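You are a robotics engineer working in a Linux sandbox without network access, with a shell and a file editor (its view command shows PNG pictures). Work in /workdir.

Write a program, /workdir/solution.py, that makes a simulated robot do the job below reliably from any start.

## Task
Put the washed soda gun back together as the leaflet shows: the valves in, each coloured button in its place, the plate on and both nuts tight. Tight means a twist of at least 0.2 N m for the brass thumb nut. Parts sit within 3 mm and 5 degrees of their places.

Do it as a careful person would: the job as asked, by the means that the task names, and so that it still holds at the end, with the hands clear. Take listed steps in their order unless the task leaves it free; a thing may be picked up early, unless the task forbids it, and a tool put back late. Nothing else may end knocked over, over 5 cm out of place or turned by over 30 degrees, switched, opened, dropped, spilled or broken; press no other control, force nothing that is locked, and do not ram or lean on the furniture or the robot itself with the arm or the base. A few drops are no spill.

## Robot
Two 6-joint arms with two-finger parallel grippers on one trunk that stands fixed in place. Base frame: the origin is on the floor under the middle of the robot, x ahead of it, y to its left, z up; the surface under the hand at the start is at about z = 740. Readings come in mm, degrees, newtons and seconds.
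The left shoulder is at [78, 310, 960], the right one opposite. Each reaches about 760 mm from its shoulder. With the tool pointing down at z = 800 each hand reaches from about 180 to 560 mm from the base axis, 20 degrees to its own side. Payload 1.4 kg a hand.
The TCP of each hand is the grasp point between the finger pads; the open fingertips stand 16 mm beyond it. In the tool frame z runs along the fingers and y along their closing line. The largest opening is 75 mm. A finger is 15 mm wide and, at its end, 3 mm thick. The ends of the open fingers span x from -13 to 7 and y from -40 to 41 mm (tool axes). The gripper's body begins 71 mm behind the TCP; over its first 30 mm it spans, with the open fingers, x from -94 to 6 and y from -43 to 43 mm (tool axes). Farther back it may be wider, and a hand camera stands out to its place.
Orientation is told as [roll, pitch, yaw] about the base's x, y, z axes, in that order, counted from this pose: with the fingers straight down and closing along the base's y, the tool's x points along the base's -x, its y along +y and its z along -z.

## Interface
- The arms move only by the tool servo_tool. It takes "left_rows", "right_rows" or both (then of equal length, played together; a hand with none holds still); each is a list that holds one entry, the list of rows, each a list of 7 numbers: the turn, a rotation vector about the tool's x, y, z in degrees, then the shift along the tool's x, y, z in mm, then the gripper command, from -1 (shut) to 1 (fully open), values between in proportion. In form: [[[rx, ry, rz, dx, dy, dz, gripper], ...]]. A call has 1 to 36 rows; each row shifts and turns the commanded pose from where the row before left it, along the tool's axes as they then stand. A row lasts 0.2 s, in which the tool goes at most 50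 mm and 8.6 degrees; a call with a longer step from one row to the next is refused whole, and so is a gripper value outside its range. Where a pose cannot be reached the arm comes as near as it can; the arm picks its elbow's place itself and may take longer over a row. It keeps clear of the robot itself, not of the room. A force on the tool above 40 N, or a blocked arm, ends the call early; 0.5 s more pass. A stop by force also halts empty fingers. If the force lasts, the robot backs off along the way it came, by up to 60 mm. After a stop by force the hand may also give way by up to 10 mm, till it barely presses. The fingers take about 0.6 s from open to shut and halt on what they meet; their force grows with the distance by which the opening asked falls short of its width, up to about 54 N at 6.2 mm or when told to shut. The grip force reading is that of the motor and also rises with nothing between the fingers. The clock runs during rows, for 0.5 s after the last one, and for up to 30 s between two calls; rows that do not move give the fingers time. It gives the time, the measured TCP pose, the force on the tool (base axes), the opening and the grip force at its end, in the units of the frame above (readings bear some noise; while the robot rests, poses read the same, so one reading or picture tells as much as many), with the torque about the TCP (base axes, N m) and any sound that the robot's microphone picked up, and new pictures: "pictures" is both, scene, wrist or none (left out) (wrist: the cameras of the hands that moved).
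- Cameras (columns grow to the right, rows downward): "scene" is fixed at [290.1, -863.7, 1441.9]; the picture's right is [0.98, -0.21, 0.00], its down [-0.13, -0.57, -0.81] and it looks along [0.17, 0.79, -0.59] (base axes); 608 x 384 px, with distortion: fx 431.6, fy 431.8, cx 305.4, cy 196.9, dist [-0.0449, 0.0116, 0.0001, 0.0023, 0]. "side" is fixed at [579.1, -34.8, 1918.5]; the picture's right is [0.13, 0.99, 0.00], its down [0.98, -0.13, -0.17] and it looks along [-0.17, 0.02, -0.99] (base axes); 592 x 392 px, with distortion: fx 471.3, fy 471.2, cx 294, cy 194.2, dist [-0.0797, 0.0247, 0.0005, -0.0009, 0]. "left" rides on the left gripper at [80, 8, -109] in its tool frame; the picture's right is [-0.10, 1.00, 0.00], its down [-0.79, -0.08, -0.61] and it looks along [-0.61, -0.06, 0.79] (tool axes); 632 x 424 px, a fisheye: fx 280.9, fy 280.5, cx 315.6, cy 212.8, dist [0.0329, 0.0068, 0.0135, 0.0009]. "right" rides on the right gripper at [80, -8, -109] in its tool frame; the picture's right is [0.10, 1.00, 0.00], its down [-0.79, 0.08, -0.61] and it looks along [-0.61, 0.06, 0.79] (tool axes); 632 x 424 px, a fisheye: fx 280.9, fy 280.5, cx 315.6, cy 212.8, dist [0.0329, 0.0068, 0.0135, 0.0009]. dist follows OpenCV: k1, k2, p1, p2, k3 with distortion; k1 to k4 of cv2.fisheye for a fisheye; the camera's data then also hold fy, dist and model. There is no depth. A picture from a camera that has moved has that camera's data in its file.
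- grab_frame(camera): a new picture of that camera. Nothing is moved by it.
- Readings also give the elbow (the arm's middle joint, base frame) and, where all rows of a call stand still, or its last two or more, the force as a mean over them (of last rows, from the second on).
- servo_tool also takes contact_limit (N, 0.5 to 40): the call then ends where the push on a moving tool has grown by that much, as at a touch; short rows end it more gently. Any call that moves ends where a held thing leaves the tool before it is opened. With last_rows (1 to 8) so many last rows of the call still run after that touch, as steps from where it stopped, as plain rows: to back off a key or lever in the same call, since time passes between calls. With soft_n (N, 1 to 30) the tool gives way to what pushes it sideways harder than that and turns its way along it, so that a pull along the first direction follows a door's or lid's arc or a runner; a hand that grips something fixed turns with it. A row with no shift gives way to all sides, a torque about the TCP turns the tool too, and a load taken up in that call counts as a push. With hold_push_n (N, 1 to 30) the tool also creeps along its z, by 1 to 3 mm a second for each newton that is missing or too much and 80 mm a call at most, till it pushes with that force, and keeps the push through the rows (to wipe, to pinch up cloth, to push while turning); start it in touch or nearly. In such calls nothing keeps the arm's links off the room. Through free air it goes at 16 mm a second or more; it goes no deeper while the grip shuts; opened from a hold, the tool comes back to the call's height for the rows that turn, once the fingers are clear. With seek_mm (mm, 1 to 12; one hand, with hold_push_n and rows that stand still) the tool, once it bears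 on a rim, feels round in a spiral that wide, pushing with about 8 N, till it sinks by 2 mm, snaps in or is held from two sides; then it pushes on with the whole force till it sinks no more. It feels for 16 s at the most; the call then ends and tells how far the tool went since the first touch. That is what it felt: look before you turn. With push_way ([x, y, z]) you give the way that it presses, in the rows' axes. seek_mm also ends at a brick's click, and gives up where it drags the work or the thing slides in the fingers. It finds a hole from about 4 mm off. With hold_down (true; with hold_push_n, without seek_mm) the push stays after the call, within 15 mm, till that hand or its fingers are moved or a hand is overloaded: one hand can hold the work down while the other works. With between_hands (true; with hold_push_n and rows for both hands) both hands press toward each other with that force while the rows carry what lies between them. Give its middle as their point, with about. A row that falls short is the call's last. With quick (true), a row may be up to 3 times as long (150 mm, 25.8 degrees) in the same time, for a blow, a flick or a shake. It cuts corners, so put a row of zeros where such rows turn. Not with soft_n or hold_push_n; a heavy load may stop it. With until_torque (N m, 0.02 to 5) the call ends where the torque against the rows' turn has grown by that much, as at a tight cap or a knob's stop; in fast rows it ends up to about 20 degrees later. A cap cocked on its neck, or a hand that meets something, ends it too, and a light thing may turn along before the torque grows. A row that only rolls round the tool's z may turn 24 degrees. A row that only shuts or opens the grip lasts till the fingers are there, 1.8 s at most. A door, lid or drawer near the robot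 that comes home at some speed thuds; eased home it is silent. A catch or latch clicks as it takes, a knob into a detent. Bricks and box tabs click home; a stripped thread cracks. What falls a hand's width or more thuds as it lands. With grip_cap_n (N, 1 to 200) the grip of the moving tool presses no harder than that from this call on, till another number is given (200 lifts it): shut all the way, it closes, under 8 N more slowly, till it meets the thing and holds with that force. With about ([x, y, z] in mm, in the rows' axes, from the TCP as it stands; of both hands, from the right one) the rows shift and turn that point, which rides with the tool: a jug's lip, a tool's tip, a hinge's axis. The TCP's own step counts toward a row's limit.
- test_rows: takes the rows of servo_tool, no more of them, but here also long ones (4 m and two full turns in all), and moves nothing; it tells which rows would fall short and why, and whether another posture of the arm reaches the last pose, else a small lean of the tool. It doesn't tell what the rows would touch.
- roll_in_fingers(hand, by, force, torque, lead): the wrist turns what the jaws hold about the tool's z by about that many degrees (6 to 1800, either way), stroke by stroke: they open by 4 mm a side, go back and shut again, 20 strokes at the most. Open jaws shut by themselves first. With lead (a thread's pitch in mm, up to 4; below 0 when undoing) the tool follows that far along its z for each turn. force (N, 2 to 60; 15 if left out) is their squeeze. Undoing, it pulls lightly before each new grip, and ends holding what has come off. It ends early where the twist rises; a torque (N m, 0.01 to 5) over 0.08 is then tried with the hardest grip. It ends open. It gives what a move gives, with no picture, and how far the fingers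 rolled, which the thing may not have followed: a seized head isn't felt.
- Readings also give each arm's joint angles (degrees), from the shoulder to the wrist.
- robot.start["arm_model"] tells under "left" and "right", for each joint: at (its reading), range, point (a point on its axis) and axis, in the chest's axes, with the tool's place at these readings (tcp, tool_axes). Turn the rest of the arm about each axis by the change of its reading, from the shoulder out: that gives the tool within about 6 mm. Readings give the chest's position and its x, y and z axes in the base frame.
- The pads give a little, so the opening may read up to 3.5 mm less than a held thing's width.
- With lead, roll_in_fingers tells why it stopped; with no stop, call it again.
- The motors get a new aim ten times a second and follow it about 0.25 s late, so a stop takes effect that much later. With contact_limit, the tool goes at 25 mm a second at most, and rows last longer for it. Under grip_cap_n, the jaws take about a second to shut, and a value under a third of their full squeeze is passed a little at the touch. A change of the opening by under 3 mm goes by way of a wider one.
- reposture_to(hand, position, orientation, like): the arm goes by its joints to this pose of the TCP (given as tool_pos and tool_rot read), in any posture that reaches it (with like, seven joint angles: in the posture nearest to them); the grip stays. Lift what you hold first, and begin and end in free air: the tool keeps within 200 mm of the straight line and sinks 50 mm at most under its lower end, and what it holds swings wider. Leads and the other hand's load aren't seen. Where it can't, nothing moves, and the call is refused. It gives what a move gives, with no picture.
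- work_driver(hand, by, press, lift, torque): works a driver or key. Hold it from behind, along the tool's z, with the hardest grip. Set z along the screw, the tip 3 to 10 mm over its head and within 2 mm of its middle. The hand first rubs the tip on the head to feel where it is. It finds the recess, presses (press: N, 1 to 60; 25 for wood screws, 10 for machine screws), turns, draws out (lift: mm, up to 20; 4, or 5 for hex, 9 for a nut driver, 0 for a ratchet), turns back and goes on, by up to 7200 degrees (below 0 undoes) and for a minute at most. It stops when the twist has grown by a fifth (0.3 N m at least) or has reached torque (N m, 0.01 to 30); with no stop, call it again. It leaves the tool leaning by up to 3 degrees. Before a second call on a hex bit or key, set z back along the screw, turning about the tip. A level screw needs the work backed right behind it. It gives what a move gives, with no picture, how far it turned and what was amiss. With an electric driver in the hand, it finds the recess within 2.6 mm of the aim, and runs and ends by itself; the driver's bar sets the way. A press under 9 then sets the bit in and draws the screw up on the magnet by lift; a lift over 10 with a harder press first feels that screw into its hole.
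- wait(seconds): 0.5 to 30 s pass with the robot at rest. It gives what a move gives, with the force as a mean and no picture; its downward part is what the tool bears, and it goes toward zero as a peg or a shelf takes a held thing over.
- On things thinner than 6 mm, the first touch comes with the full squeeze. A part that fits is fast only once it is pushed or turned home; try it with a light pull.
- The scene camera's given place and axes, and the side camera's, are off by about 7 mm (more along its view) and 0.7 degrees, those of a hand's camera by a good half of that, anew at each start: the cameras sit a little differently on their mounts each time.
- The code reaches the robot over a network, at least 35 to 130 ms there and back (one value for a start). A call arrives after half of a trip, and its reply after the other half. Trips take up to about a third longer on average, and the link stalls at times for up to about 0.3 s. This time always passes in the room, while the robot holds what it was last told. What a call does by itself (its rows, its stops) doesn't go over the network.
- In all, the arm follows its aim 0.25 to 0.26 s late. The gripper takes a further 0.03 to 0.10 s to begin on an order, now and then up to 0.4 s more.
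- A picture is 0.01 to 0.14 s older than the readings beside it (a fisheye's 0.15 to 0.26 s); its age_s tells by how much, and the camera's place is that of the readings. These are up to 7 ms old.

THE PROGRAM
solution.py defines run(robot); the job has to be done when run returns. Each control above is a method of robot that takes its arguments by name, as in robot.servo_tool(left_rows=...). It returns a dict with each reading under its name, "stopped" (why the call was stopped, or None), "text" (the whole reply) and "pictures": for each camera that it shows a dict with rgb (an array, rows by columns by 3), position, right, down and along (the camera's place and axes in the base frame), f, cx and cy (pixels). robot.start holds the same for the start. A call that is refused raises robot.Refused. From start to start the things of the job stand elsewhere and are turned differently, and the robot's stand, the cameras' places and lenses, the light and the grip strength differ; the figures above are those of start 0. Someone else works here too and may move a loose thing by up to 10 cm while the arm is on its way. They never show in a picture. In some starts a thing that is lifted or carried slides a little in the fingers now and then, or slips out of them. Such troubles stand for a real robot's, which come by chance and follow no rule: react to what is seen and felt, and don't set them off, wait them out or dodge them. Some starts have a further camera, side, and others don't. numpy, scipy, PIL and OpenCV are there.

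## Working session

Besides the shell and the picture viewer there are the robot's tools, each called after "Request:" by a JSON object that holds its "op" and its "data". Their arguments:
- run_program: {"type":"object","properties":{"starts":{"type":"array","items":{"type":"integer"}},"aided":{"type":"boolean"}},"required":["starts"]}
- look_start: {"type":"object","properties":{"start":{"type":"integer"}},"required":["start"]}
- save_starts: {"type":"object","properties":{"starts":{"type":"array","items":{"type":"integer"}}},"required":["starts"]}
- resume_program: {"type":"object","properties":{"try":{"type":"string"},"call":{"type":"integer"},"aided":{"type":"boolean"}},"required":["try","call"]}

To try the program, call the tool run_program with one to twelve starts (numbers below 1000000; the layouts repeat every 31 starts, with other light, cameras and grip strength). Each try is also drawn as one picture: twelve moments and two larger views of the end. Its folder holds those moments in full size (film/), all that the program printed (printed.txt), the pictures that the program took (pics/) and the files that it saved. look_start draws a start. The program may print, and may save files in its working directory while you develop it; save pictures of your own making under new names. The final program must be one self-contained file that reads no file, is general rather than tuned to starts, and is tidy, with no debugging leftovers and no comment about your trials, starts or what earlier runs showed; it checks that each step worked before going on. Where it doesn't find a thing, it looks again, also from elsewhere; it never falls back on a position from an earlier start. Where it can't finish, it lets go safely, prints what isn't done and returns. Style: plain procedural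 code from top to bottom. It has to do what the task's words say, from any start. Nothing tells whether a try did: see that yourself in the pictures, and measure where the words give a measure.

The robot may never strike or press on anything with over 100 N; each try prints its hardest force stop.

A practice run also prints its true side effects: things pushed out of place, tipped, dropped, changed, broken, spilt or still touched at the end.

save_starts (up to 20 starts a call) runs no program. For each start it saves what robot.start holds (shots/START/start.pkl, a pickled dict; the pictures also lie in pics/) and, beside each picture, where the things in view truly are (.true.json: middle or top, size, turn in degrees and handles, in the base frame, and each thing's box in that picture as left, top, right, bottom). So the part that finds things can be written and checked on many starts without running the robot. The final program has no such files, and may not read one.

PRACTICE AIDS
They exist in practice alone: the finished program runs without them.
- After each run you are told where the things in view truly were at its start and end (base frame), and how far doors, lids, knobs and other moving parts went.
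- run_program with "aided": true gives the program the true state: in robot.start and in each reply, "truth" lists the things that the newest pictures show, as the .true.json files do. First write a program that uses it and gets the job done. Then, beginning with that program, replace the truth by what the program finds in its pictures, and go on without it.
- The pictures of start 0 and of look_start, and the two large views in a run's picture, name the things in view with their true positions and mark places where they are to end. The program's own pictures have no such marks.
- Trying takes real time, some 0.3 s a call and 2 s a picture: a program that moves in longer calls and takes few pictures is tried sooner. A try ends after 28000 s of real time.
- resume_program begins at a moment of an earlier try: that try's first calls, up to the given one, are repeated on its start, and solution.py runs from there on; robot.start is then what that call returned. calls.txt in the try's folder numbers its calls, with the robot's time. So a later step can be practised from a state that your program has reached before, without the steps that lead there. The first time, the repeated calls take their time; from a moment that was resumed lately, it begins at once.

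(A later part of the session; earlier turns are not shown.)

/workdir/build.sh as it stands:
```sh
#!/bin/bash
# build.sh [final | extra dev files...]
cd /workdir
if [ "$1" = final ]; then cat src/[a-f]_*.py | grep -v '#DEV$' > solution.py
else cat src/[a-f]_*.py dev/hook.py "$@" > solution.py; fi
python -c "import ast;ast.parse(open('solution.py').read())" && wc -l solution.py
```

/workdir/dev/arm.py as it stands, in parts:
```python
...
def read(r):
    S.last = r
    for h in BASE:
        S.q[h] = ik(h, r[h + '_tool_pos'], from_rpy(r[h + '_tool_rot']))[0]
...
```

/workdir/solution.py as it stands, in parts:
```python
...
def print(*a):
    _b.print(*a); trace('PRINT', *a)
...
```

```bash
cd /workdir; head -400 src/f_*.py
```

```text
# ---------------------------------------------------------------- getting to know the table

# Where the left hand first looks from: x, y, z, heading, lean. The right hand does so mirrored.
SURVEY = [(290, 330, 980, 0, 5), (440, 330, 970, 0, 12), (450, 100, 970, -20, 12), (300, 100, 980, -20, 5)]
# Each colour as red over green, green over blue and brightness, all as logarithms.
HUES = {'blue': (-0.54, -0.46, -0.24), 'brown': (0.45, 0.26, -0.74), 'yellow': (0.22, 1.11, -0.37),
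        'green': (-0.78, 0.60, -0.43), 'red': (1.18, 0.02, -0.18), 'orange': (0.64, 0.80, -0.06)}
# Down at their work the arms hang this much lower than the views from above make out.
DROOP = 1.4
EVERYWHERE, ATTEMPTS = 1000, 9
# A nut runs down this many degrees, 1 mm a turn, and is taken to be tight at this twist in N m.
THREAD, TIGHT = 2160, 0.4


def begin(robot):
    job.robot, job.reply, job.hand, job.held, job.grip, job.loose = robot, robot.start, 'left', None, None, []
    job.errors, job.lag = {hand: np.zeros((2, 6)) for hand in HANDS}, {}
    job.command, job.width, job.mount, job.drags, job.overviews = {}, {}, {}, 0, 0
    job.failed_grips, job.failed_pulls = [], []
    job.stand = new_thing('stand', 900 * Z, np.eye(3))
    # Till they have been found, the large things are kept far under the floor.
    job.board, job.plate, job.gun, job.leaflet, job.wall = (new_thing(kind, -5000 * Z, np.eye(3))
                                                            for kind in ('board', 'plate', 'gun', 'leaflet', 'wall'))
    for hand in HANDS:
        (p, R), picture = arm_pose(read_joints(robot.start, hand)), robot.start['pictures'][hand]
        axes = turn(turn_of(np.array([picture['right'], picture['down'], picture['along']]).T))
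        job.mount[hand] = dict(p=(picture['position'] - SHOULDER[hand] - p) @ R, R=R.T @ axes)
        job.width[hand] = min(75, robot.start[hand + '_width'])
        take_command(hand)


def overview(hand):
    """Views of the hand's half of the table from high up, from somewhat elsewhere each time."""
    side, aside = np.sign(SHOULDER[hand][1]), (0, 1, -1)[job.overviews // 2 % 3]
    job.overviews += 1
    views = [follow(hand, [joints_for(hand, np.array([x, side * (y + 40 * aside), z]), attitude(side * (heading + 15 * aside), lean))],
                    8, picture=True) for x, y, z, heading, lean in SURVEY]
    follow(hand, [PARKED[hand]])
    return views


def calibrate(views, reaches):
    doubts = [[30, 30, 0.1, 0.05, 0.05, 8], [5, 5, 0.5, 0.2, 0.2, 5], [5, 5, 3, 2, 2, 5]]
    shares = adjust(views, [job.board, job.plate, job.gun], doubts, reaches, calibrate=True)
    trace('calibrate', shares, 'gun', job.gun['p'], bearing(job.gun['R'][:, 0]), *[e.ravel() for e in job.errors.values()])  #DEV
    return shares


def survey():
    """Looks the table over with both hands, finds everything on it and calibrates arms and cameras on the large things."""
    views, boards, job.aimed_at, job.overviews = [], [], [], job.overviews + job.overviews % 2
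    for hand in HANDS:
        follow(hand, [PARKED[hand]])
    for hand in HANDS:
        own = overview(hand)
        find_mount(hand, own + [new_view(hand, job.robot.start)])
        boards.append(find_board(hand, own))
        views += own
    job.board = max(boards, key=lambda found: found[1])[0]
    for hand, (board, _) in zip(HANDS, boards):
        job.errors[hand][1, 0] += np.clip(job.board['p'][0] - board['p'][0], -30, 30)
    for view in views:
        aim(view)
    adjust(views, [job.board], [30, 30, 0.1, 0.05, 0.05, 8], (20, 14, 10, 7, 5, 4, 3), calibrate=True)
    job.plate, job.gun = locate('plate', views, BOARD + 14, 2.5), locate('gun', views, GUN_TOP, 2.0)
    fit_gun(views, [], 0)
    if calibrate(views, (4, 3, 2, 2, 1.5)).min() < 0.3:
        raise Trouble('board, plate and gun are not all in sight')
    job.leaflet, job.loose, job.focus = find_leaflet(views), [job.plate], job.gun['p']
    job.wall = new_thing('wall', place_on(job.board, -790 * X), job.board['R'])
    look_round(views, likely_spots([study(view) for view in views], job.board['p'], EVERYWHERE), job.board['p'], EVERYWHERE, 12)
    calibrate(views, (14, 10, 7, 5, 4, 3, 2, 2, 1.5))
    if not fit_gun(views, [locate('gun', views, GUN_TOP, 2.0)]):
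        raise Trouble('the gun is not in sight')
    calibrate(views, (5, 4, 3, 2, 2, 1.5))
    find_parts(views, job.board['p'], EVERYWHERE)
    job.stand['p'][0] = max(job.errors[hand][1, 0] for hand in HANDS)
    for hand in HANDS:
        job.errors[hand][1, 2] -= DROOP
    shift_thing(job.gun, -DROOP * Z, np.eye(3))


def fit_gun(views, guesses, least=0.48):
    """Fits the gun, with all that is on it, from where it was and from these guesses, each also end for end and a port off.

    Tells whether the best of these fits is good enough; if not, the gun stays where it was taken to be.
    """
    fitted, shares = [], []
    for guess in [job.gun] + guesses:
        for angle, slide in zip(*combinations((0, 180), (0, -28, 28))):
            gun = dict(job.gun, riders=[dict(rider) for rider in job.gun['riders']])
            shift_thing(gun, place_on(guess, slide * X) - gun['p'], guess['R'] @ about(Z, angle) @ gun['R'].T)
            share = adjust(views, [gun], [8, 8, 2, 1.2, 1.2, 6], (12, 8, 5, 3, 2))[0]
            ends = adjust(views, [new_thing('gun ends', gun['p'], gun['R'])], [1, 1, 1, 0.3, 0.3, 0.5], (3, 2), [gun])[0]
            fitted, shares = fitted + [gun], shares + [share + 0.5 * ends]
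    best = fitted[int(np.argmax(shares))]
    if max(shares) > least:
        shift_thing(job.gun, best['p'] - job.gun['p'], best['R'] @ job.gun['R'].T)
    trace('fit gun', np.array(shares), job.gun['p'], bearing(job.gun['R'][:, 0]), true_near(views[-1], 'gun', job.gun['p']))  #DEV
    return max(shares) > least


def look_round(views, spots, centre, radius, count, puzzling=False):
    """Adds close views of what has been seen least round a place, above all of these spots; puzzling ones need a near look."""
    grid = table_grid(30.0).reshape(-1, 3)
    grid = grid[(length((grid - centre)[:, :2]) < radius) & may_hold_part(grid)]
    points = np.vstack([grid, *spots])
    worth = np.r_[0.15 * np.exp(-distance_to(job.board, grid) / 50), 8 / (8 + np.arange(len(spots)))]
    power, apart = np.r_[[2] * len(grid), [6 if puzzling else 2] * len(spots)], length(points[:, None] - points)
    for _ in range(count if len(points) else 0):
        seen = sum(sight_weights(view, points) ** power for view in views)
        seen += sum(0.5 * np.exp(-(length(points - point) / 40) ** 2) for point in job.aimed_at)
        need = worth * np.exp(-2 * seen)
        k = (need * (np.exp(-(apart / 90) ** 2) @ need)).argmax()
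        view = look_at(points[k], 185, [view for view in views if sight_weights(view, points[k:k + 1])[0] > 0.5])
        trace('look round', points[k], need[k], view and (view['hand'], length(view['eye'] - points[k])))  #DEV
        job.aimed_at.append(points[k])
        views += [view] if view else []


def find_parts(views, centre, radius):
    """Finds the lacking parts round a place; while any still lack, it looks again and is content with less."""
    for least in (0.45, 0.4, 0.33):
        spots = gather(views, centre, radius, least)
        if not lacking():
            return
        look_round(views, spots, centre, radius, 4, True)
    gather(views, centre, radius, FAINT)
    gather(views, job.gun['p'], 130, 0.4, GUN_TOP + 15 - BOARD)


def looks_at(point, distance, earlier=()):
    views = []
    for _ in range(2):
        views += filter(None, [look_at(point, distance, [*earlier, *views])])
    if not views:
        raise Trouble('there is no good place to look from')
    return views


def refind_gun():
    """Finds the gun anew, from further sides if need be, and then the board; returns the views that show the gun."""
    earlier = []
    for distance in (210, 260, 210):
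        views = looks_at(job.gun['p'] + 30 * Z, distance, earlier)
        if fit_gun(views, [locate('gun', some, GUN_TOP, 2.0) for some in (views, views[:1], views[-1:])]):
            refind_board(views + [view for view in [look_at(place_on(job.board, RACK_HOLES.mean(0)), 230)] if view])
            return views
        earlier += views
    raise Trouble('the gun is not in sight')


def refind_board(views):
    """The board lies loose and may have slid, with all that stands on it."""
    board, doubts, reaches = dict(job.board), [15, 15, 0.1, 0.05, 0.05, 2], (40, 28, 20, 14, 10, 7, 4, 3)
    share = adjust(views, [board], doubts, reaches, [job.gun])[0]
    if share < 0.25:
        park(job.hand)
        views = overview('left') + overview('right')
        board = locate('board', views, BOARD, 8)
        share = adjust(views, [board], doubts, reaches, [job.gun])[0]
    trace('board moved', board['p'] - job.board['p'], turn_of(board['R'] @ job.board['R'].T), share, len(views))  #DEV
    if share > 0.25 and length(board['p'] - job.board['p']) > 7:
        job.board['riders'] = [part for part in job.loose if ground_at(part['p']) > BOARD - 3]
        shift_thing(job.board, board['p'] - job.board['p'], board['R'] @ job.board['R'].T)
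        job.board['riders'] = []


def refind_plate():
    views = looks_at(job.plate['p'] + 10 * Z, 260)
    guesses = [locate('plate', views, top, 2.5) for top in (BOARD + 14, BOARD + 5, TABLE + 5, GUN_TOP + 22)]
    shares = [adjust(views, [guess], [5, 5, 3, 4, 4, 5], (7, 5, 3, 2, 1.5), [job.gun])[0] for guess in guesses]
    job.plate.update(guesses[int(np.argmax(shares))])
    job.plate['p'] = np.maximum(job.plate['p'], [-np.inf, -np.inf, TABLE + 2.5])
    trace('refind plate', shares, job.plate['p'], tilt_of(job.plate))  #DEV


def refind_parts(places):
    """Finds anew the small parts round these places, and then all that still lack."""
    places, views, job.aimed_at = np.array(places) * [1, 1, 0] + (BOARD + 10) * Z, [], []
    job.loose = [part for part in job.loose if part is job.plate or length((part['p'] - places)[:, :2]).min() > 110]
    for place, radius, count in [(place, 150, 4) for place in places] + [(places[0], EVERYWHERE, 10)]:
        if lacking():
            look_round(views, [place], place, radius, count)
            find_parts(views, place, radius)


def loose(kind):
    return [part for part in job.loose if part['kind'] == kind]


def forget(part):
    job.loose = [one for one in job.loose if one is not part]


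def part_on(seat):
    return next((part for part in job.gun['riders'] if part['seat'] is seat), None)


def parts_for(seat):
    """The loose parts that suit a seat; the buttons are first shared out among the open colours as fits best."""
    parts = loose(seat['kind'])
    if seat['kind'] != 'button':
        return parts
    colours = [one['colour'] for one in SEATS if 'colour' in one and not part_on(one)]
    misfit = np.array([[length((part['hue'] - HUES[name]) / [0.1, 0.12, 0.35]) for part in parts] for name in colours])
    rows, columns = linear_sum_assignment(misfit.reshape(len(colours), -1) ** 2)
    return [parts[k] for row, k in zip(rows, columns)
            if colours[row] == seat['colour'] and (len(parts) == len(colours) or misfit[row, k] < 2.5)]


# ---------------------------------------------------------------- keeping things in sight

def sight_part(view, part, span):
    """Fits a resting part in a close view; tells whether it is there and as the plan took it to be."""
    if part is job.plate:
        found = dict(part)
        there = adjust([view], [found], [span, span, 1, 0.5, 0.5, 3], np.geomspace(1.5 * span, 1.5, 8), obstacles([part]))[0] > 0.4
        trace('plate', found['p'], there, true_near(view, 'plate', part['p']))  #DEV
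    else:
        views, others = [study(view)], [job.board, job.gun]
        for other in job.loose:
            if 0 < length(other['p'] - part['p']) < 60 and other is not job.plate:
                blot_out(views, other)
        turns = np.arange(-4 * span, 4 * span + 1, span) if 15 < tilt_of(part) < 165 else [0]
        found = polish(views, best_match(views, [dict(part, R=about(Z, a) @ part['R']) for a in turns], span, 1, others), others)
        reverse = best_match(views, [dict(found, R=swing(Z, -found['R'][:, 2]))], 5, 1, others)
        trace('sight', found['kind'], found['p'], 'moved', found['p'] - part['p'], 'tilt', tilt_of(found), found['score'], 'reverse', reverse['score'], true_near(view, part['kind'], part['p']))  #DEV
        # A view along the part's axis does not tell its ends apart, and a glancing one tells little of its distance.
        sight = unit(part['p'] - view['eye'])
        there = found['score'] > max(FAINT, reverse['score'] - (0.2 if abs(sight @ part['R'][:, 2]) > 0.85 else 0.03))
        found['p'] = found['p'] - sight * [1, 1, 0] * ((found['p'] - part['p']) @ sight) * max(0, 1 - (sight[2] / 0.35) ** 2)
    if there:
        part.update(found)
    return there


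def sight_gun(view):
    """Fits the gun in a close view, starting from the height and tilt at which it rests."""
    was = job.gun['p']  #DEV
    height, up = job.gun['rest']
    shift_thing(job.gun, (height - job.gun['p'][2]) * Z, swing(job.gun['R'][:, 2], up))
    share = adjust([view], [job.gun], [4, 4, 1, 0.2, 0.2, 2], (14, 10, 7, 5, 3.5, 2.5, 2, 1.5), [job.held] if job.held else [])[0]
    trace('gun', job.gun['p'], 'moved', job.gun['p'] - was, 'tilt', tilt_of(job.gun), share)  #DEV
    if share < 0.28:
        raise Trouble('the gun is not where it was')


def carry_with(pose):
    job.held.update(p=place_on(pose, job.grip['p']), R=pose['R'] @ job.grip['R'])


def note_grip(pose):
    job.grip.update(p=(job.held['p'] - pose['p']) @ pose['R'], R=pose['R'].T @ job.held['R'])


def sight_held(view, search=False):
    """Fits the part in the fingers; a search in free air also finds one that has slid or swung there."""
    part, across = job.held, view['R'][:, 1]
    was, share = job.grip['p'], 0  #DEV
    if view['width'] < 4:
        raise Trouble('the %s has left the fingers' % part['kind'])
    carry_with(view)
    if part is job.plate:
        guesses = [dict(part, R=about(across, a) @ part['R']) for a in (0, -6, 6, -13, 13, -22, 22)]
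        shares = [adjust([view], [one], [3, 1, 3, 1, 4, 1], (10, 6, 4, 2.5, 1.5), [job.gun], axes=view['R'])[0] for one in guesses]
        part.update(guesses[int(np.argmax(shares))])
        share = max(shares)  #DEV
    else:
        if search:
            search_held(view, across)
        adjust([view], [part], [0.5, 0.3, 0.5, 0.5, 0.8 + search, 0.5], (2, 1.5), [job.gun], axes=view['R'])
    note_grip(view)
    trace('held', job.grip['p'], 'axis', job.grip['R'][:, 2], 'moved', job.grip['p'] - was, share, 'at', part['p'], true_near(view, part['kind'], part['p']))  #DEV


def search_held(view, across):
    """A picture does not tell the part's distance, so one that has moved since it was first seen is taken to have sunk."""
    part, views = job.held, [study(view)]
    plane = unit(np.cross(across, part['p'] - view['eye'])), 0.1 * across
    here = best_match(views, [part], 1 if 'seen' in job.grip else 3, 0.5, plane=plane)
    moved = best_match(views, [dict(part, R=about(across, a) @ part['R']) for a in (0, -10, 10, -20, 20, -35, 35)],
                       9, 0.6, plane=(Z if 'seen' in job.grip else plane[0], plane[1]))
    trace('held scores', here['score'], moved['score'], length(moved['p'] - part['p']), length(turn_of(moved['R'] @ part['R'].T)))  #DEV
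    part.update(moved if moved['score'] > max(0.3, here['score'] + 0.15) else here)
    job.grip['seen'] = True


def presence(views, part, seat):
    """How clearly views show a part on a seat: over 0 if it is there, under 0 if it is not."""
    gun = dict(job.gun, riders=[one for one in job.gun['riders'] if one is not part])
    if seat['kind'] == 'plate':
        return adjust(views, [dict(part)], 0.2, (2, 1.5), [gun])[0] - 0.5
    score = best_match([study(view) for view in views], [part], 1.5, 0.75, [gun, *gun['riders']])['score']
    if seat['kind'] == 'valve':
        return score + 0.15 - adjust(views, [new_thing('port', place_on(gun, seat['place']), gun['R'])], 0.4, (2, 1.5), [gun])[0]
    return score - 0.08


# ---------------------------------------------------------------- handling

def centre_jaws(hand, shift):
    """Moves the jaws sideways by rolling the wrist, which follows small steps best."""
    goal, short = joints_of(hand)[5] + shift / np.radians(WRIST_TO_TCP[0]), 0
    for _ in range(4):
        before, short = short, goal - joints_of(hand)[5]
        if abs(short) < 0.5:
            break
        start = commanded(hand)[5] if before * short > 0 else goal - short + np.sign(short) * PLAY[5]
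        follow(hand, [np.r_[commanded(hand)[:5], start + short]])


def shut_on(hand, width, excess=3):
    set_opening(hand, 0)
    if not width - 4.5 < job.reply[hand + '_width'] < width + excess:
        raise Trouble('the fingers did not shut on the thing as they should')


def take(part, grip):
    """Grips a loose part and lifts it, unless a closer look shows that this grip will not do; tells whether it did."""
    hand, facing = grip['hand'], 0 if part is job.plate else 2
    offset, job.focus = grip['heading'] - bearing(part['R'][:, facing]), part['p']
    job.failed_grips.append(grip)
    if not sight_part(travel(hand, grip['p'] + 40 * Z, grip['R'], grip['opening']), part, 12):
        raise Trouble('a %s is not where it was' % part['kind'])
    for _ in range(4):
        heading = offset + bearing(part['R'][:, facing]) if part is job.plate or 15 < tilt_of(part) < 165 else grip['heading']
        p, R, axis, width = grip_poses(part, heading, grip['lean'], grip['bank'])
        if (joints_at(hand, p + RISE * Z, R)[1] < 1 or joints_at(hand, p, R)[1] < 2
                or crowding(hand_balls(hand, grip['opening']), p[None], R[None], obstacles([part])) > 0.95
                or not lower(hand, p, R)):
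            trace('REPLAN')  #DEV
            lift(hand, 35, False)
            return False
        view = look(hand)
        sight_part(view, part, 5)
        miss = grip_poses(part, heading, grip['lean'], grip['bank'])[0] - view['p']
        trace('take miss', miss)  #DEV
        if abs(miss[2]) < 2 and length(miss[:2]) < 3:
            break
    centre_jaws(hand, miss @ view['R'][:, 1])
    shut_on(hand, width, max(3, angle_between(R @ axis, part['R'][:, 2]) / 3))
    if job.reply[hand + '_width'] > width + 3:
        # The jaws have not squared the part: it is held askew, as it lay.
        axis, width = part['R'][:, 2] @ R, job.reply[hand + '_width'] + 1
        trace('ASKEW', axis, width)  #DEV
    forget(part)
    pose, sign = pose_of(hand), np.sign(part['R'][:, 1] @ R[:, 1])
    R = np.array([np.cross(sign * Y, axis), sign * Y, axis]).T if part is job.plate else swing(Z, axis)
    job.held, job.grip = part, dict(hand=hand, p=(part['p'] - pose['p']) @ pose['R'] * [1, 0, 1], R=R, width=width,
                                    origin=(pose['R'], part['p']))
    sight_held(lift(hand, 35), True)
    job.failed_grips.pop()
    return True


def let_go(gap):
    """Opens the fingers this far on each side and lifts the hand off; returns the view from there."""
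    hand, width = job.grip['hand'], job.grip['width']
    job.held = job.grip = None
    follow(hand, [joints_of(hand)] * 2, width + 2 * gap)
    return lift(hand, 35)


def set_down(shunned=(), back=False):
    """Sets the held part down on a free spot, upright if it can be, or else back where it was taken from."""
    part, hand = job.held, job.grip['hand']
    grip, (spots, costs) = dict(job.grip, axis=job.grip['R'][:, 2], middle=job.grip['p']), free_spots(part, shunned)
    for attempt in range(4):
        cost, R, place = min((way_to_set_down(grip, part, upright, spots, costs) for upright in (True, False)), key=lambda way: way[0])
        R, place = job.grip['origin'] if back or attempt == 3 or cost == np.inf else (R, place)
        trace('set down', cost, place, angle_between(R @ grip['axis'], Z))  #DEV
        travel(hand, place - R @ job.grip['p'] + 45 * Z, R)
        axis = R @ job.grip['R'][:, 2]
        if angle_between(axis, Z) < STEADY[part['kind']] + 3:
            R, axis = swing(axis, Z) @ R, Z
        p = np.r_[place[:2], ground_at(place) + resting_height(part['kind'], axis)] - R @ job.grip['p']
        if lower(hand, p + 8 * Z, R, 2.5) or attempt == 3:
            break
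        lift(hand, 35, False)
        costs, back = costs + 10 * (length((spots - place)[:, :2]) < 70), False
    follow(hand, descent(hand, p - 2 * Z, R) + [joints_for(hand, p + job.lag[hand] - 2 * Z, R, -push * Z) for push in (1, 2.5, 2.5)])
    carry_with(pose_of(hand))
    if part is not job.plate:
        rests = Z if angle_between(axis, Z) < 25 else about(Z, bearing(axis)) @ about(Y, LYING_TILT[part['kind']]) @ Z
        part.update(part_at(part['kind'], part['p'], rests, ground_at(place)))
    job.loose.append(part)
    if not sight_part(let_go(7), part, 12):
        raise Trouble('a %s has not stayed as it was set down' % part['kind'])


def rake(part):
    """Draws a part toward the robot under the shut fingers and finds it anew; tells whether there was a way to."""
    ways = [way for hand in HANDS for way in ways_to_rake(hand, part, obstacles([part])) if part is not job.plate]
    if not ways:
        return False
    way, job.focus = min(ways, key=lambda way: way['cost']), part['p']
    hand, R = way['hand'], way['R']
```

```bash
cd /workdir; tail -n +401 src/f_*.py; ls runs/038_start209 runs/038_start206
```

```text
    trace('RAKE', part['kind'], part['p'], tilt_of(part), hand, way['lean'], way['cost'], joints_at(hand, way['p'], R))  #DEV
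    job.failed_grips.append(way)
    if not sight_part(travel(hand, way['p'] + 45 * Z, R, 2), part, 12):
        raise Trouble('a %s is not where it was' % part['kind'])
    p = part['p'] - R @ way['middle']
    lower(hand, p + 20 * Z, R, 3, 20)
    trace('before rake', true_near(look(hand), part['kind'], part['p']))  #DEV
    p = p + job.lag[hand]
    follow(hand, line(hand, p + 20 * Z, p, R, 4) + line(hand, p, p - RAKE * way['outward'], R, 3))
    trace('after rake', true_near(look(hand), part['kind'], part['p']))  #DEV
    lift(hand, 35, False)
    refind_parts([part['p']])
    return True


def relay(part, shunned=()):
    """Brings a part to where it is handier; tells whether it got there."""
    grip, job.focus = plan_relay(part, shunned), part['p']
    if not grip and not rake(part):
        raise Trouble('a %s is out of reach' % part['kind'])
    grip and trace('RELAY', part['kind'], part['p'], tilt_of(part), grip['hand'], grip['heading'], grip['lean'], grip['bank'], grip['cost'])  #DEV
    if not grip or not take(part, grip):
        return False
    set_down(shunned)
    return True


def squared(R):
    """Tool axes near these with which the held part stands as it must on the gun."""
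    up = job.gun['R'][:, 2]
    R = swing(R @ job.grip['R'][:, 2], up) @ R
    twist = (bearing(R @ job.grip['R'][:, 0] @ job.gun['R']) + 90) % 180 - 90 if job.held is job.plate else 0
    return about(up, -twist) @ R


def off_seat(seat):
    """Looks at gun and held part; returns how far the part's foot is from where it belongs, and the line of sight to it."""
    view = look(job.grip['hand'])
    sight_held(view)
    if job.held is not job.plate:
        sight_gun(view)
    foot = SOLIDS[seat['kind']][0, 2] * Z
    off = place_on(job.held, foot) - place_on(seated(seat), foot)
    trace('off seat', off @ view['R'][:, :2], 'over entry', off[2] - SEATING[seat['kind']][1], 'tilt', angle_between(job.held['R'][:, 2], job.gun['R'][:, 2]), 'yaw', bearing(job.held['R'][:, 0] @ job.gun['R']))  #DEV
    return off, unit(job.held['p'] - view['eye'])


def tool_over(seat, R, height):
    """The tool's pose, near these axes, with the held part square over its seat by this much."""
    R = squared(R)
    p = place_on(seated(seat), height * Z) - R @ job.grip['p']
    if joints_at(job.grip['hand'], p + 10 * Z, R)[1] < 0.5 or angle_between(R[:, 2], -Z) > 42:
        raise Trouble('the %s sits badly in the fingers' % seat['kind'])
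    return p, R


def press_home(seat, R):
    """Pushes the held part on, gently at first; tells whether it got to its seat, and how high over that it is.

    A valve that is gripped low is stopped short by the fingertips, and drops the rest of the way when it is let go.
    """
    hand = job.grip['hand']
    for force in (3, 7):
        home, R = tool_over(seat, R, -1)
        home = home + job.lag[hand]
        path = line(hand, pose_of(hand)['p'] + job.lag[hand], home, R, 4)
        follow(hand, path + [joints_for(hand, home, R, -push * Z) for push in (force / 2, force, force)])
        off, sight = off_seat(seat)
        aside, high = off @ unit(np.cross(sight, Z)), off @ unit(Z - sight * sight[2])
        trace('home', force, 'aside', aside, 'high', high, 'along', off @ sight)  #DEV
        wide, short = (5, 5) if job.held is job.plate else (2, 6 if seat['kind'] == 'valve' and force > 3 else 1.8)
        upright = angle_between(job.held['R'][:, 2], job.gun['R'][:, 2]) < 6
        if upright and abs(aside) < wide and -3.5 < high < short and abs(off @ sight) < 8:
            return True, off[2]
    return False, off[2]


def approach(seat, R, side):
    """Brings the held part over its seat and fits both; the plate, which hides the gun from there, stops beside it first."""
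    hand, (p, R) = job.grip['hand'], tool_over(seat, R, SEATING[seat['kind']][1] + 28)
    aside = R[:, 1] * 55 * side * (seat['kind'] == 'plate')
    view = travel(hand, max(p + aside, p - aside, key=lambda place: min(joints_at(hand, place, R)[1], 20)), R)
    sight_held(view, True)
    sight_gun(view)
    lower(hand, *tool_over(seat, R, SEATING[seat['kind']][1] + 8), 4)
    off_seat(seat)


def turn_round(hand, pivot, p, R, angles, rise=0):
    return [joints_for(hand, pivot + about(Z, a) @ (p - pivot) + rise * Z, about(Z, a) @ R) for a in angles]


def wriggle(seat, p, R):
    """Twists the plate to and fro on the studs' tops while the hand sweeps along it; once it sinks, the gun is right under it."""
    hand, middle = job.grip['hand'], p + R @ job.grip['p']
    height = pose_of(hand)['p'][2]
    for along in (0, 3, 6, 9, 3, 0, -3, -6, -9):
        shift = along * unit(R[:, 0] * [1, 1, 0]) + job.lag[hand]
        for angle in (5, -5):
            follow(hand, turn_round(hand, middle + shift, p + shift, R, (0, angle / 2, angle), -5))
        trace('wriggle', along, pose_of(hand)['p'][2] - height)  #DEV
        if pose_of(hand)['p'][2] < height - 4.5:
            follow(hand, turn_round(hand, middle + shift, p + shift, R, (0, 0)))
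            shift_thing(job.gun, off_seat(seat)[0] * [1, 1, 0], np.eye(3))
            return


def put_on(seat, R):
    """Slides the held part onto its seat, aiming anew by the pictures whenever it lands on the rim."""
    hand, part, depth = job.grip['hand'], job.held, SEATING[seat['kind']][1]
    dithers = (0, 0, 2.2, -2.2, 1.2, -1.2) if part is job.plate else (0, 0, 0, 1.2, -1.2, 0, 2.2, -2.2, 0, 1.2, -1.2, 0, 2.8, -2.8, 0)
    for attempt, dither in enumerate(dithers):
        if attempt == 0 or part is job.plate:
            approach(seat, R, (-1) ** attempt)
        p, R = tool_over(seat, R, depth - 8)
        p = p + dither * unit(R[:, 0] * [1, 1, 0])
        follow(hand, descent(hand, p, R, RISE + 5))
        trace('put', dither, 'arm miss', (p - pose_of(hand)['p']) @ about(Z, joints_of(hand)[0]))  #DEV
        learn_lag(hand, (p - pose_of(hand)['p']) * [1, 1, 0])
        off, sight = off_seat(seat)
        if part is job.plate and off[2] > depth - 3.5:
            wriggle(seat, p, R)
            off, sight = off_seat(seat)
        home, high = press_home(seat, R) if off[2] < depth - 2 else (False, off[2])
        if home:
            return leave_on(seat)
        # On the rim the foot's height is known, and that tells how far from the camera a small part truly is.
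        if abs(off[2] - depth) < 4.5 and high > off[2] - 2 and part is not job.plate:
            part['p'] = part['p'] - 0.8 * sight * (off[2] - depth) / sight[2]
            note_grip(pose_of(hand))
        lift(hand, 8 + max(0, depth - high), False)
    raise Trouble('the %s does not go on' % seat['kind'])


def leave_on(seat):
    """Lets the held part go on its seat and makes sure that it stays there."""
    part = job.held
    part.update(seated(seat), seat=seat)
    job.gun['riders'].append(part)
    view = let_go(2.5 if part['kind'] == 'button' else 5)
    sight_gun(view)
    trace('seated', presence([view], part, seat), true_near(view, part['kind'], part['p']), true_near(view, 'gun', part['p']))  #DEV
    if presence([view], part, seat) < 0:
        raise Trouble('the %s does not show on its seat' % part['kind'])


def plan_strokes(nut):
    """The hand, lean and run of headings that turn a nut furthest in one stroke."""
    best, headings = (-np.inf,), np.arange(150, -151, -10.0)
    for hand in HANDS:
        for lean in (5, 10, 15, 20, 25, 30):
            R = attitude(headings, lean + 0 * headings)
            joints, room = joints_at(hand, nut['p'] + 5 * Z - R @ pad_point(np.array(lean), 9) + 15 * Z, R)
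            fine = np.flatnonzero((room > 12) & (np.abs(joints[:, 5]) < 85))
            for run in np.split(fine, np.flatnonzero(np.diff(fine) > 1) + 1):
                if len(run) > 2 and len(run) - lean / 5 > best[0]:
                    best = len(run) - lean / 5, hand, lean, headings[run]
    if len(best) == 1:
        raise Trouble('the nut is out of reach')
    return best[1:]


def stroke(hand, nut, p, R, sweep):
    """Turns the gripped nut clockwise, in smaller steps once the thread may run out; tells how far, and if it is tight."""
    done, twist = 0, 0
    while done < sweep and twist < TIGHT:
        step = min(sweep - done, 5 if twist > TIGHT / 2 else 10 if nut['turned'] + done > THREAD - 200 else 40)
        follow(hand, turn_round(hand, nut['p'], p, R, -np.linspace(done, done + step, 2 + int(step / 7))[1:]))
        done, twist = done + step, job.reply[hand + '_moment'][2]
        if job.reply[hand + '_width'] < 20:
            raise Trouble('the fingers have slipped off the nut')
    trace('stroke', done, 'turned', nut['turned'] + done, 'twist', twist)  #DEV
    return done, twist >= TIGHT


def screw_down(seat):
    """Turns a nut down stroke by stroke, till it holds against a twist well over the one that is asked for."""
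    nut = part_on(seat)
    hand, lean, headings = plan_strokes(nut)
    R = attitude(headings[0], lean)
    trace('strokes', hand, lean, headings[[0, -1]])  #DEV
    sight_gun(travel(hand, nut['p'] + 50 * Z, R, 38))
    while nut.setdefault('turned', 0) < 2 * THREAD:
        nut['p'] = seated(seat)['p'] - min(nut['turned'], THREAD) / 360 * Z
        p = nut['p'] + 5 * Z - R @ pad_point(np.array(lean), 9)
        lower(hand, p, R, 2.5, 20)
        shut_on(hand, 25)
        done, held_fast = stroke(hand, nut, p, R, headings[0] - headings[-1])
        nut['turned'] += done
        # A stop before the thread can have run out counts only if the next stroke meets it at once as well.
        nut['tight'], nut['stopped'] = held_fast and (nut['turned'] > THREAD - 250 or nut.get('stopped') and done <= 40), held_fast
        follow(hand, [joints_of(hand)])
        set_opening(hand, 38)
        if nut['tight']:
            view = lift(hand, 40)
            trace('tight', true_near(view, 'nut', nut['p']))  #DEV
            return
        follow(hand, turn_round(hand, nut['p'], p, R, np.arange(-done, 0, 15), 20))
    raise Trouble('the nut does not get tight')


def pull(hand, p, R, pad, stud, shift):
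    """Draws the gripped stud along in short, gentle pulls.

    Feet that hang over the board's edge would take the board along. There the gun is walked like a
    cupboard: tipped to one side while it is slack, then drawn on so that the raised foot lands on the board.
    """
    way, far = unit(shift), 0
    centres, axes = (values[:, 0] for values in trailed(stud, flat(way)[None]))
    follow(hand, [joints_for(hand, p, R, force * Z, pad) for force in (3, 6, 9)])
    for step in range(int(length(shift) / 9) + 6):
        k, ahead = int(np.clip(far / 10, 0, 24)), min(far + 28, length(shift) + 12)
        sway = (-1) ** step * int(climbing(centres, axes)[k])
        axis = np.array([axes[k].real, axes[k].imag, 0])
        side, tipped = sway * np.cross(axis, Z), about(axis, 6 * sway) @ R
        slack = [joints_for(hand, p + (far + 4) * way + 12 * side, tipped, 4 * Z + 8 * side, pad)] * 5 * abs(sway)
        taut = joints_for(hand, p + ahead * way + 12 * side, tipped, 13 * Z + 4 * way + 2 * side, pad)
        slack and (follow(hand, np.linspace(commanded(hand), slack[0], 5)[1:]), trace('slack', (pose_of(hand)['p'] - p) @ np.array([way, np.cross(axis, Z), Z]).T, 'roll', turn_of(pose_of(hand)['R'] @ R.T) @ axis))  #DEV
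        follow(hand, slack[:1] + list(np.linspace(slack[0] if slack else commanded(hand), taut, 6)[1:]))
        far = (pose_of(hand)['p'] - p) @ way
        trace('pull', sway, (pose_of(hand)['p'] - p) @ np.array([way, np.cross(axis, Z), Z]).T, 'roll', turn_of(pose_of(hand)['R'] @ R.T) @ axis, 'F', job.reply[hand + '_contact_force'] @ np.array([way, np.cross(axis, Z), Z]).T, 'over', overhang(centres, axes)[k].round())  #DEV
        if far > length(shift) - 8:
            break


def drag_gun(stud, shift):
    """Eases the gun up by a stud, within the hand's payload, and draws it along the table."""
    _, hand, (heading, lean) = grips_on_stud(stud, shift)
    R, pad = attitude(heading, lean), pad_point(lean, STUD_HOLD[1])
    sight_gun(travel(hand, place_on(job.gun, STUDS[stud] + STUD_HOLD[0] * Z) - R @ pad + 35 * Z, R, 22))
    p = place_on(job.gun, STUDS[stud] + STUD_HOLD[0] * Z) - R @ pad
    lower(hand, p, R, 2)
    shut_on(hand, STUD_HOLD[2])
    pull(hand, p, R, pad, stud, shift)
    here = np.r_[pose_of(hand)['p'][:2], p[2]]
    trace('dragged', here - p, 'of', shift)  #DEV
    follow(hand, [joints_for(hand, here, R, share * 13 * Z, pad) for share in np.linspace(1, 0, 8)])
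    here = pose_of(hand)['p']
    follow(hand, [joints_for(hand, here, R)] * 2)
    set_opening(hand, 26)
    axis = trailed(stud, flat(unit(here - p))[None])[1][min(24, round(length(here - p) / 10)), 0]
    axes = about(Z, np.angle(axis, deg=True))
    shift_thing(job.gun, (here + R @ pad - axes @ STUDS[stud] - job.gun['p']) * [1, 1, 0], axes @ job.gun['R'].T)
    view = lift(hand, 40)
    trace('gun guess', job.gun['p'], bearing(job.gun['R'][:, 0]), true_near(view, 'gun', p), true_near(view, 'board', p))  #DEV
    refind_gun()


# ---------------------------------------------------------------- the job

def make_room(urgency):
    """Draws the gun to where both hands can work on it and it bars no part, and rakes in the parts that are too far off."""
    for _ in range(16):
        level = overhang(flat(job.gun['p']), flat(job.gun['R'][:, 0])).max() < 0 and tilt_of(job.gun) < 3
        job.gun['rest'] = (GUN_TOP, Z) if level else (job.gun['p'][2], job.gun['R'][:, 2])
        plan = plan_drag((job.drags + 3 * len(job.gun['riders'])) / urgency ** 2)
        if not plan:
            far = [part for part in job.loose if from_shoulders(part['p']).min() > 600]
            if any(rake(part) for part in far if not any(ways_to_hold(hand, part, obstacles(job.loose)) for hand in HANDS)):
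                continue
            return
        stud, shift, poses, in_the_way = plan
        if all(relay(part, poses) for part in in_the_way):
            job.drags += 1
            job.failed_pulls.append((stud, flat(unit(shift))))
            drag_gun(stud, shift)
            job.failed_pulls.pop()


def fit(seat):
    """Puts a part on its seat; a part that lies or is far off is first stood up nearby."""
    for attempt in range(7):
        if not parts_for(seat):
            raise Trouble('the %s is not in sight' % seat['kind'])
        part = min(parts_for(seat), key=lambda part: from_shoulders(part['p']).min() + 3 * tilt_of(part))
        _, grip, R = plan_seating(part, seat)
        grip and trace('FIT', seat['name'].replace(' ', '_'), part['p'], grip['hand'], grip['heading'], grip['lean'], grip['cost'])  #DEV
        if not grip or attempt < 2 and grip['cost'] > 5 and (plan_relay(part) or grip)['cost'] < grip['cost'] - 4:
            relay(part)
        elif take(part, grip):
            return put_on(seat, R)
    raise Trouble('the %s does not come to stand within reach' % seat['kind'])


def get_clear():
    """Lets go of what is not to be carried, raises the hand that moved last and sets down what it holds."""
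    hand = job.hand
    if job.held and job.reply[hand + '_width'] < 4:
        if job.held is job.plate:
            job.plate.update(p=np.r_[pose_of(hand)['p'][:2], BOARD + 2.5])
            job.loose.append(job.plate)
        job.held = job.grip = None
    if not job.held and job.width[hand] == 0:
        set_opening(hand, job.reply[hand + '_width'] + 12)
    if pose_of(hand)['p'][2] < GUN_TOP + 70:
        lift(hand, 35, False)
    if job.held:
        set_down(back=job.held is job.plate)


def covered(seat):
    """Tells whether what has been put on since keeps the part on this seat in its place."""
    later = [part['seat'] for part in job.gun['riders'] if SEAT_ORDER.index(part['kind']) > SEAT_ORDER.index(seat['kind'])]
    return part_on(seat).get('tight') or any(one['kind'] != 'button' or (one['place'] == seat['place']).all() for one in later)


def review_seats(views):
    """Corrects what is taken to be on the gun: a part may have come off, and one thought lost may be on after all."""
    for seat in SEATS:
        part = part_on(seat)
        if part and not covered(seat) and presence(views, part, seat) < 0:
            trace('OFF', seat['name'])  #DEV
            job.gun['riders'] = [one for one in job.gun['riders'] if one is not part]
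            job.loose += [part] * (part is job.plate)
    seat = next((seat for seat in SEATS if not part_on(seat)), None)
    if seat and presence(views, seated(seat), seat) > (0.1 if seat['kind'] == 'plate' else 0.25):
        trace('ADOPT', seat['name'])  #DEV
        part = job.plate if seat['kind'] == 'plate' else {}
        part.update(seated(seat), seat=seat)
        job.gun['riders'].append(part)
        job.loose = [one for one in job.loose if length(one['p'] - part['p']) > 8]


def recover():
    """After trouble, finds anew whatever may have moved round the hand and the last part, and then all that still lacks."""
    places = np.array([pose_of(job.hand)['p'], job.focus])
    get_clear()
    review_seats(refind_gun())
    if loose('plate') and length((job.plate['p'] - places)[:, :2]).min() < 170:
        refind_plate()
    refind_parts(places)


def steps_left():
    """What is still to be done, in the leaflet's order: name, step and seat."""
    steps = []
    for seat in SEATS:
        steps += [(seat['name'], fit, seat)] * (not part_on(seat))
        if seat['kind'] == 'nut' and not (part_on(seat) or {}).get('tight'):
            steps.append(('tightening ' + seat['name'], screw_down, seat))
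    return steps


def work():
    """Does step after step; after trouble it puts things in order and tries again."""
    troubles, surveyed, orderly = [], False, False
    while steps_left():
        name = steps_left()[0][0] if surveyed else 'looking the table over'
        try:
            if not orderly:
                (recover if surveyed else survey)()
                surveyed = True
                make_room(max(1, troubles.count(name)))
                orderly = True
                continue
            name, step, seat = steps_left()[0]
            trace('STEP', name)  #DEV
            step(seat)
        except Trouble as trouble:
            print('%s: %s' % (name, trouble))
            troubles, orderly = troubles + [name], False
            if troubles.count(name) == ATTEMPTS:
                return


def run(robot):
    begin(robot)
    work()
    for step in (get_clear, lambda: park('left'), lambda: park('right')):
        try:
            step()
        except Trouble as trouble:
            print('while clearing the hands: %s' % trouble)
    print('not done: ' + ', '.join(step[0] for step in steps_left()) if steps_left() else 'done')
runs/038_start206:
views

runs/038_start209:
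views
```

```bash
cd /workdir; ./build.sh final; cat > dev/lint.py <<'EOF'
import ast,builtins,sys,re
src=open('solution.py').read(); t=ast.parse(src)
top=set()
for n in t.body:
    if isinstance(n,(ast.FunctionDef,ast.ClassDef)): top.add(n.name)
    elif isinstance(n,ast.Assign):
        for x in n.targets:
            top|={y.id for y in ast.walk(x) if isinstance(y,ast.Name)}
    elif isinstance(n,(ast.Import,ast.ImportFrom)): top|={(a.asname or a.name) for a in n.names}
loads={n.id for n in ast.walk(t) if isinstance(n,ast.Name) and isinstance(n.ctx,ast.Load)}
print('unused top',top-loads)
for f in t.body:
    if isinstance(f,ast.FunctionDef):
        st={n.id for n in ast.walk(f) if isinstance(n,ast.Name) and isinstance(n.ctx,ast.Store)}
        args={a.arg for n in ast.walk(f) if isinstance(n,ast.arguments) for a in n.args+([n.vararg] if n.vararg else [])+([n.kwarg] if n.kwarg else [])}
        st|={n.name for n in ast.walk(f) if isinstance(n,(ast.ExceptHandler,ast.FunctionDef)) and n.name and n is not f}
        ld={n.id for n in ast.walk(f) if isinstance(n,ast.Name) and isinstance(n.ctx,ast.Load)}
        un=(st|args)-ld-{'_'}; und=ld-st-args-top-set(dir(builtins))
        if un or und: print(f.name,'unused',un,'undefined',und)
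for w in ('trace','said','true_near','DEV','open(','pickle','truth'):
    for i,l in enumerate(src.splitlines()):
        if re.search(r'\b'+re.escape(w),l): print(w,i+1,l)
attrs_set={n.attr for n in ast.walk(t) if isinstance(n,ast.Attribute) and isinstance(n.value,ast.Name) and n.value.id=='job' and isinstance(n.ctx,ast.Store)}
attrs_ld={n.attr for n in ast.walk(t) if isinstance(n,ast.Attribute) and isinstance(n.value,ast.Name) and n.value.id=='job' and isinstance(n.ctx,ast.Load)}
print('job attrs', attrs_set-attrs_ld, attrs_ld-attrs_set)
print('longest', max(map(len,src.splitlines())))
EOF
python dev/lint.py; grep -n '#' solution.py | cut -c1-190; cat dev/p3.py; cat dev/ed.py
```

```text
2057 solution.py
unused top set()
find_mount unused {'share'} undefined set()
screw_down unused {'view'} undefined set()
drag_gun unused {'view'} undefined set()
job attrs set() set()
longest 140
18:# The arms: first joint, link lengths, the TCP as seen from the wrist, stiffness in N m per degree.
25:# How far the gears of each joint give when upper arm, forearm and hand are level, and when the hand points sideways.
27:# How a shoulder usually stands off its place, as shift and turn, and how much that and the joints' offsets vary.
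31:# A finger, in slices along the tool's z: z, x of its back edge, y of its inner and outer side. Its front is flat.
36:# The gun as the leaflet shows it, x toward the hose. Ports and colours are in the leaflet's order.
48:# Things as upright prisms with round corners: x, y, bottom, top, half length, half width, corner radius.
64:# Rims that show on the small parts: radius, height, weight.
79:# ---------------------------------------------------------------- geometry
254:# ---------------------------------------------------------------- pictures
326:# ---------------------------------------------------------------- the edges that things show
327:# An edge point is a row: place, direction, weight, shade. Seen from outside, the picture is
328:# brighter to the left of the direction for shade 1 and darker for -1; 0 leaves it open.
560:# ---------------------------------------------------------------- finding the small parts
564:# Heights on a valve that are bright, black, bright, black and bright: it wears two O-rings.
778:# ---------------------------------------------------------------- moving the arms
780:# Friction holds each joint this far behind its command; a small swing to one side first makes that repeatable.
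785:# An arm that is held much farther than this from its command counts as blocked.
787:# With its elbow straighter than this, an arm does not follow the rows steadily.
994:# ---------------------------------------------------------------- planning grips
996:# Where each thing is gripped: height on its axis, how far the fingertips pass that, and its width there.
999:# Height of each part's middle over the gun's top when it is put on, and how far it slides in on the way there.
1001:# How far from upright each part may be let go and still stand.
1004:# How far a part that cannot be gripped is raked in at a time.
1189:# ---------------------------------------------------------------- planning where the gun goes
1190:# The gun is too heavy to carry. Eased up by one stud it trails after the hand like a cart; places
1191:# and directions on the table are complex numbers here.
1310:        # The gun may swing round less than a cart would, or not at all.
1323:# ---------------------------------------------------------------- getting to know the table
1325:# Where the left hand first looks from: x, y, z, heading, lean. The right hand does so mirrored.
1327:# Each colour as red over green, green over blue and brightness, all as logarithms.
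1330:# Down at their work the arms hang this much lower than the views from above make out.
1333:# A nut runs down this many degrees, 1 mm a turn, and is taken to be tight at this twist in N m.
1343:    # Till they have been found, the large things are kept far under the floor.
1529:# ---------------------------------------------------------------- keeping things in sight
1544:        # A view along the part's axis does not tell its ends apart, and a glancing one tells little of its distance.
1609:# ---------------------------------------------------------------- handling
1651:        # The jaws have not squared the part: it is held askew, as it lay.
1822:        # On the rim the foot's height is known, and that tells how far from the camera a small part truly is.
1882:        # A stop before the thread can have run out counts only if the next stroke meets it at once as well.
1936:# ---------------------------------------------------------------- the job
from p2 import *
def w2(s):
    reset(pickle.load(open("/workdir/shots/0/start.pkl","rb"))); world(s); job.drags=0; job.failed_grips=[]; job.failed_pulls=[]; job.stand=new_thing("stand",900*Z,np.eye(3))
    job.wall = new_thing('wall', place_on(job.board, -790 * X), job.board['R'])
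def sim_relay(part,shunned=()):
    grip=plan_relay(part,shunned)
    if not grip: return None
    if grip['cost']>4: print('  costly relay',part['kind'],part['p'].round(),round(tilt_of(part)),grip['hand'],round(grip['heading']),grip['lean'],round(grip['cost'],1))
    spots=free_spots(part,shunned)
    cost,R,place=min((way_to_set_down(grip,part,up,*spots) for up in (True,False)),key=lambda w:w[0])
    ax=R@grip['axis']; up=angle_between(ax,Z)<25
    if part is job.plate: part.update(p=place,R=about(Z,bearing(R[:,0])))
    else: part.update(part_at(part['kind'],place,Z if up else about(Z,bearing(ax))@about(Y,LYING_TILT[part['kind']])@Z,ground_at(place)))
    return True
if __name__=='__main__':
  for s in [int(a) for a in sys.argv[1:] if a!='-v'] or range(31):
    w2(s); t0=time.time(); relays=0; drags=[]; fails=[]; leans=[]
    for k in range(8):
        d=plan_drag(job.drags)
        if not d:
            far=[(part,min(W,key=lambda w:w['cost'])) for part in job.loose if from_shoulders(part['p']).min() > 600 and not plan_relay(part) for W in [[w for h in HANDS for w in ways_to_rake(h,part,obstacles([part]))]] if W]
            if not far: break
            part,w=far[0]; drags.append(('rake',w['hand'],int(w['lean']),round(w['cost'],1))); part['p']=part['p']-20*w['outward']; continue
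        stud,shift,poses,blockers=d
        for part in blockers:
            relays+=1
            if not sim_relay(part,poses): fails.append(('blocker',part['kind'],part['p'].round()))
        job.gun=poses[0]; job.drags+=1; drags.append((stud,int(length(shift)),len(blockers)))
    for seat in SEATS:
            C=loose(seat['kind'])
            if not C: continue
            part=min(C,key=lambda p:from_shoulders(p['p']).min()+3*tilt_of(p))
            for i in range(5):
                cost,grip,R=plan_seating(part,seat)
                if grip: leans.append('%s%d'%(grip['hand'][0],grip['lean'])+('!%d'%cost if cost>6 else '')); break
                relays+=1
                if not sim_relay(part): break
            if not grip: fails.append((seat['kind'],part['p'].round().tolist(),round(tilt_of(part)),round(bearing(part['R'][:,2]))))
            forget(part); part.update(seated(seat),seat=seat); job.gun['riders'].append(part)
    print(s,'%.0fs'%(time.time()-t0),'drags',drags,'gun',job.gun['p'][:2].round(),round(bearing(job.gun['R'][:,0])),'relays',relays,' '.join(leans),'FAIL' if fails else '',*fails,flush=True)
def sub(f,a,b,n=1):
    f='/workdir/src/'+[x for x in __import__('os').listdir('/workdir/src') if x.startswith(f)][0]
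    s=open(f).read(); assert s.count(a)>=1,(f,a); assert n==0 or s.count(a)==n,(f,a,s.count(a)); open(f,'w').write(s.replace(a,b))
def put(f,name,text):
    "replace the top-level function name by text"
    import re
    f='/workdir/src/'+[x for x in __import__('os').listdir('/workdir/src') if x.startswith(f)][0]
    s=open(f).read(); a=s.index('\ndef %s('%name)+1; m=re.search(r'\n\n\n(?=\S)',s[a:]); b=a+m.start() if m else len(s)-1
    open(f,'w').write(s[:a]+text.strip('\n')+s[b:] if text else s[:a]+s[b+3:])
```

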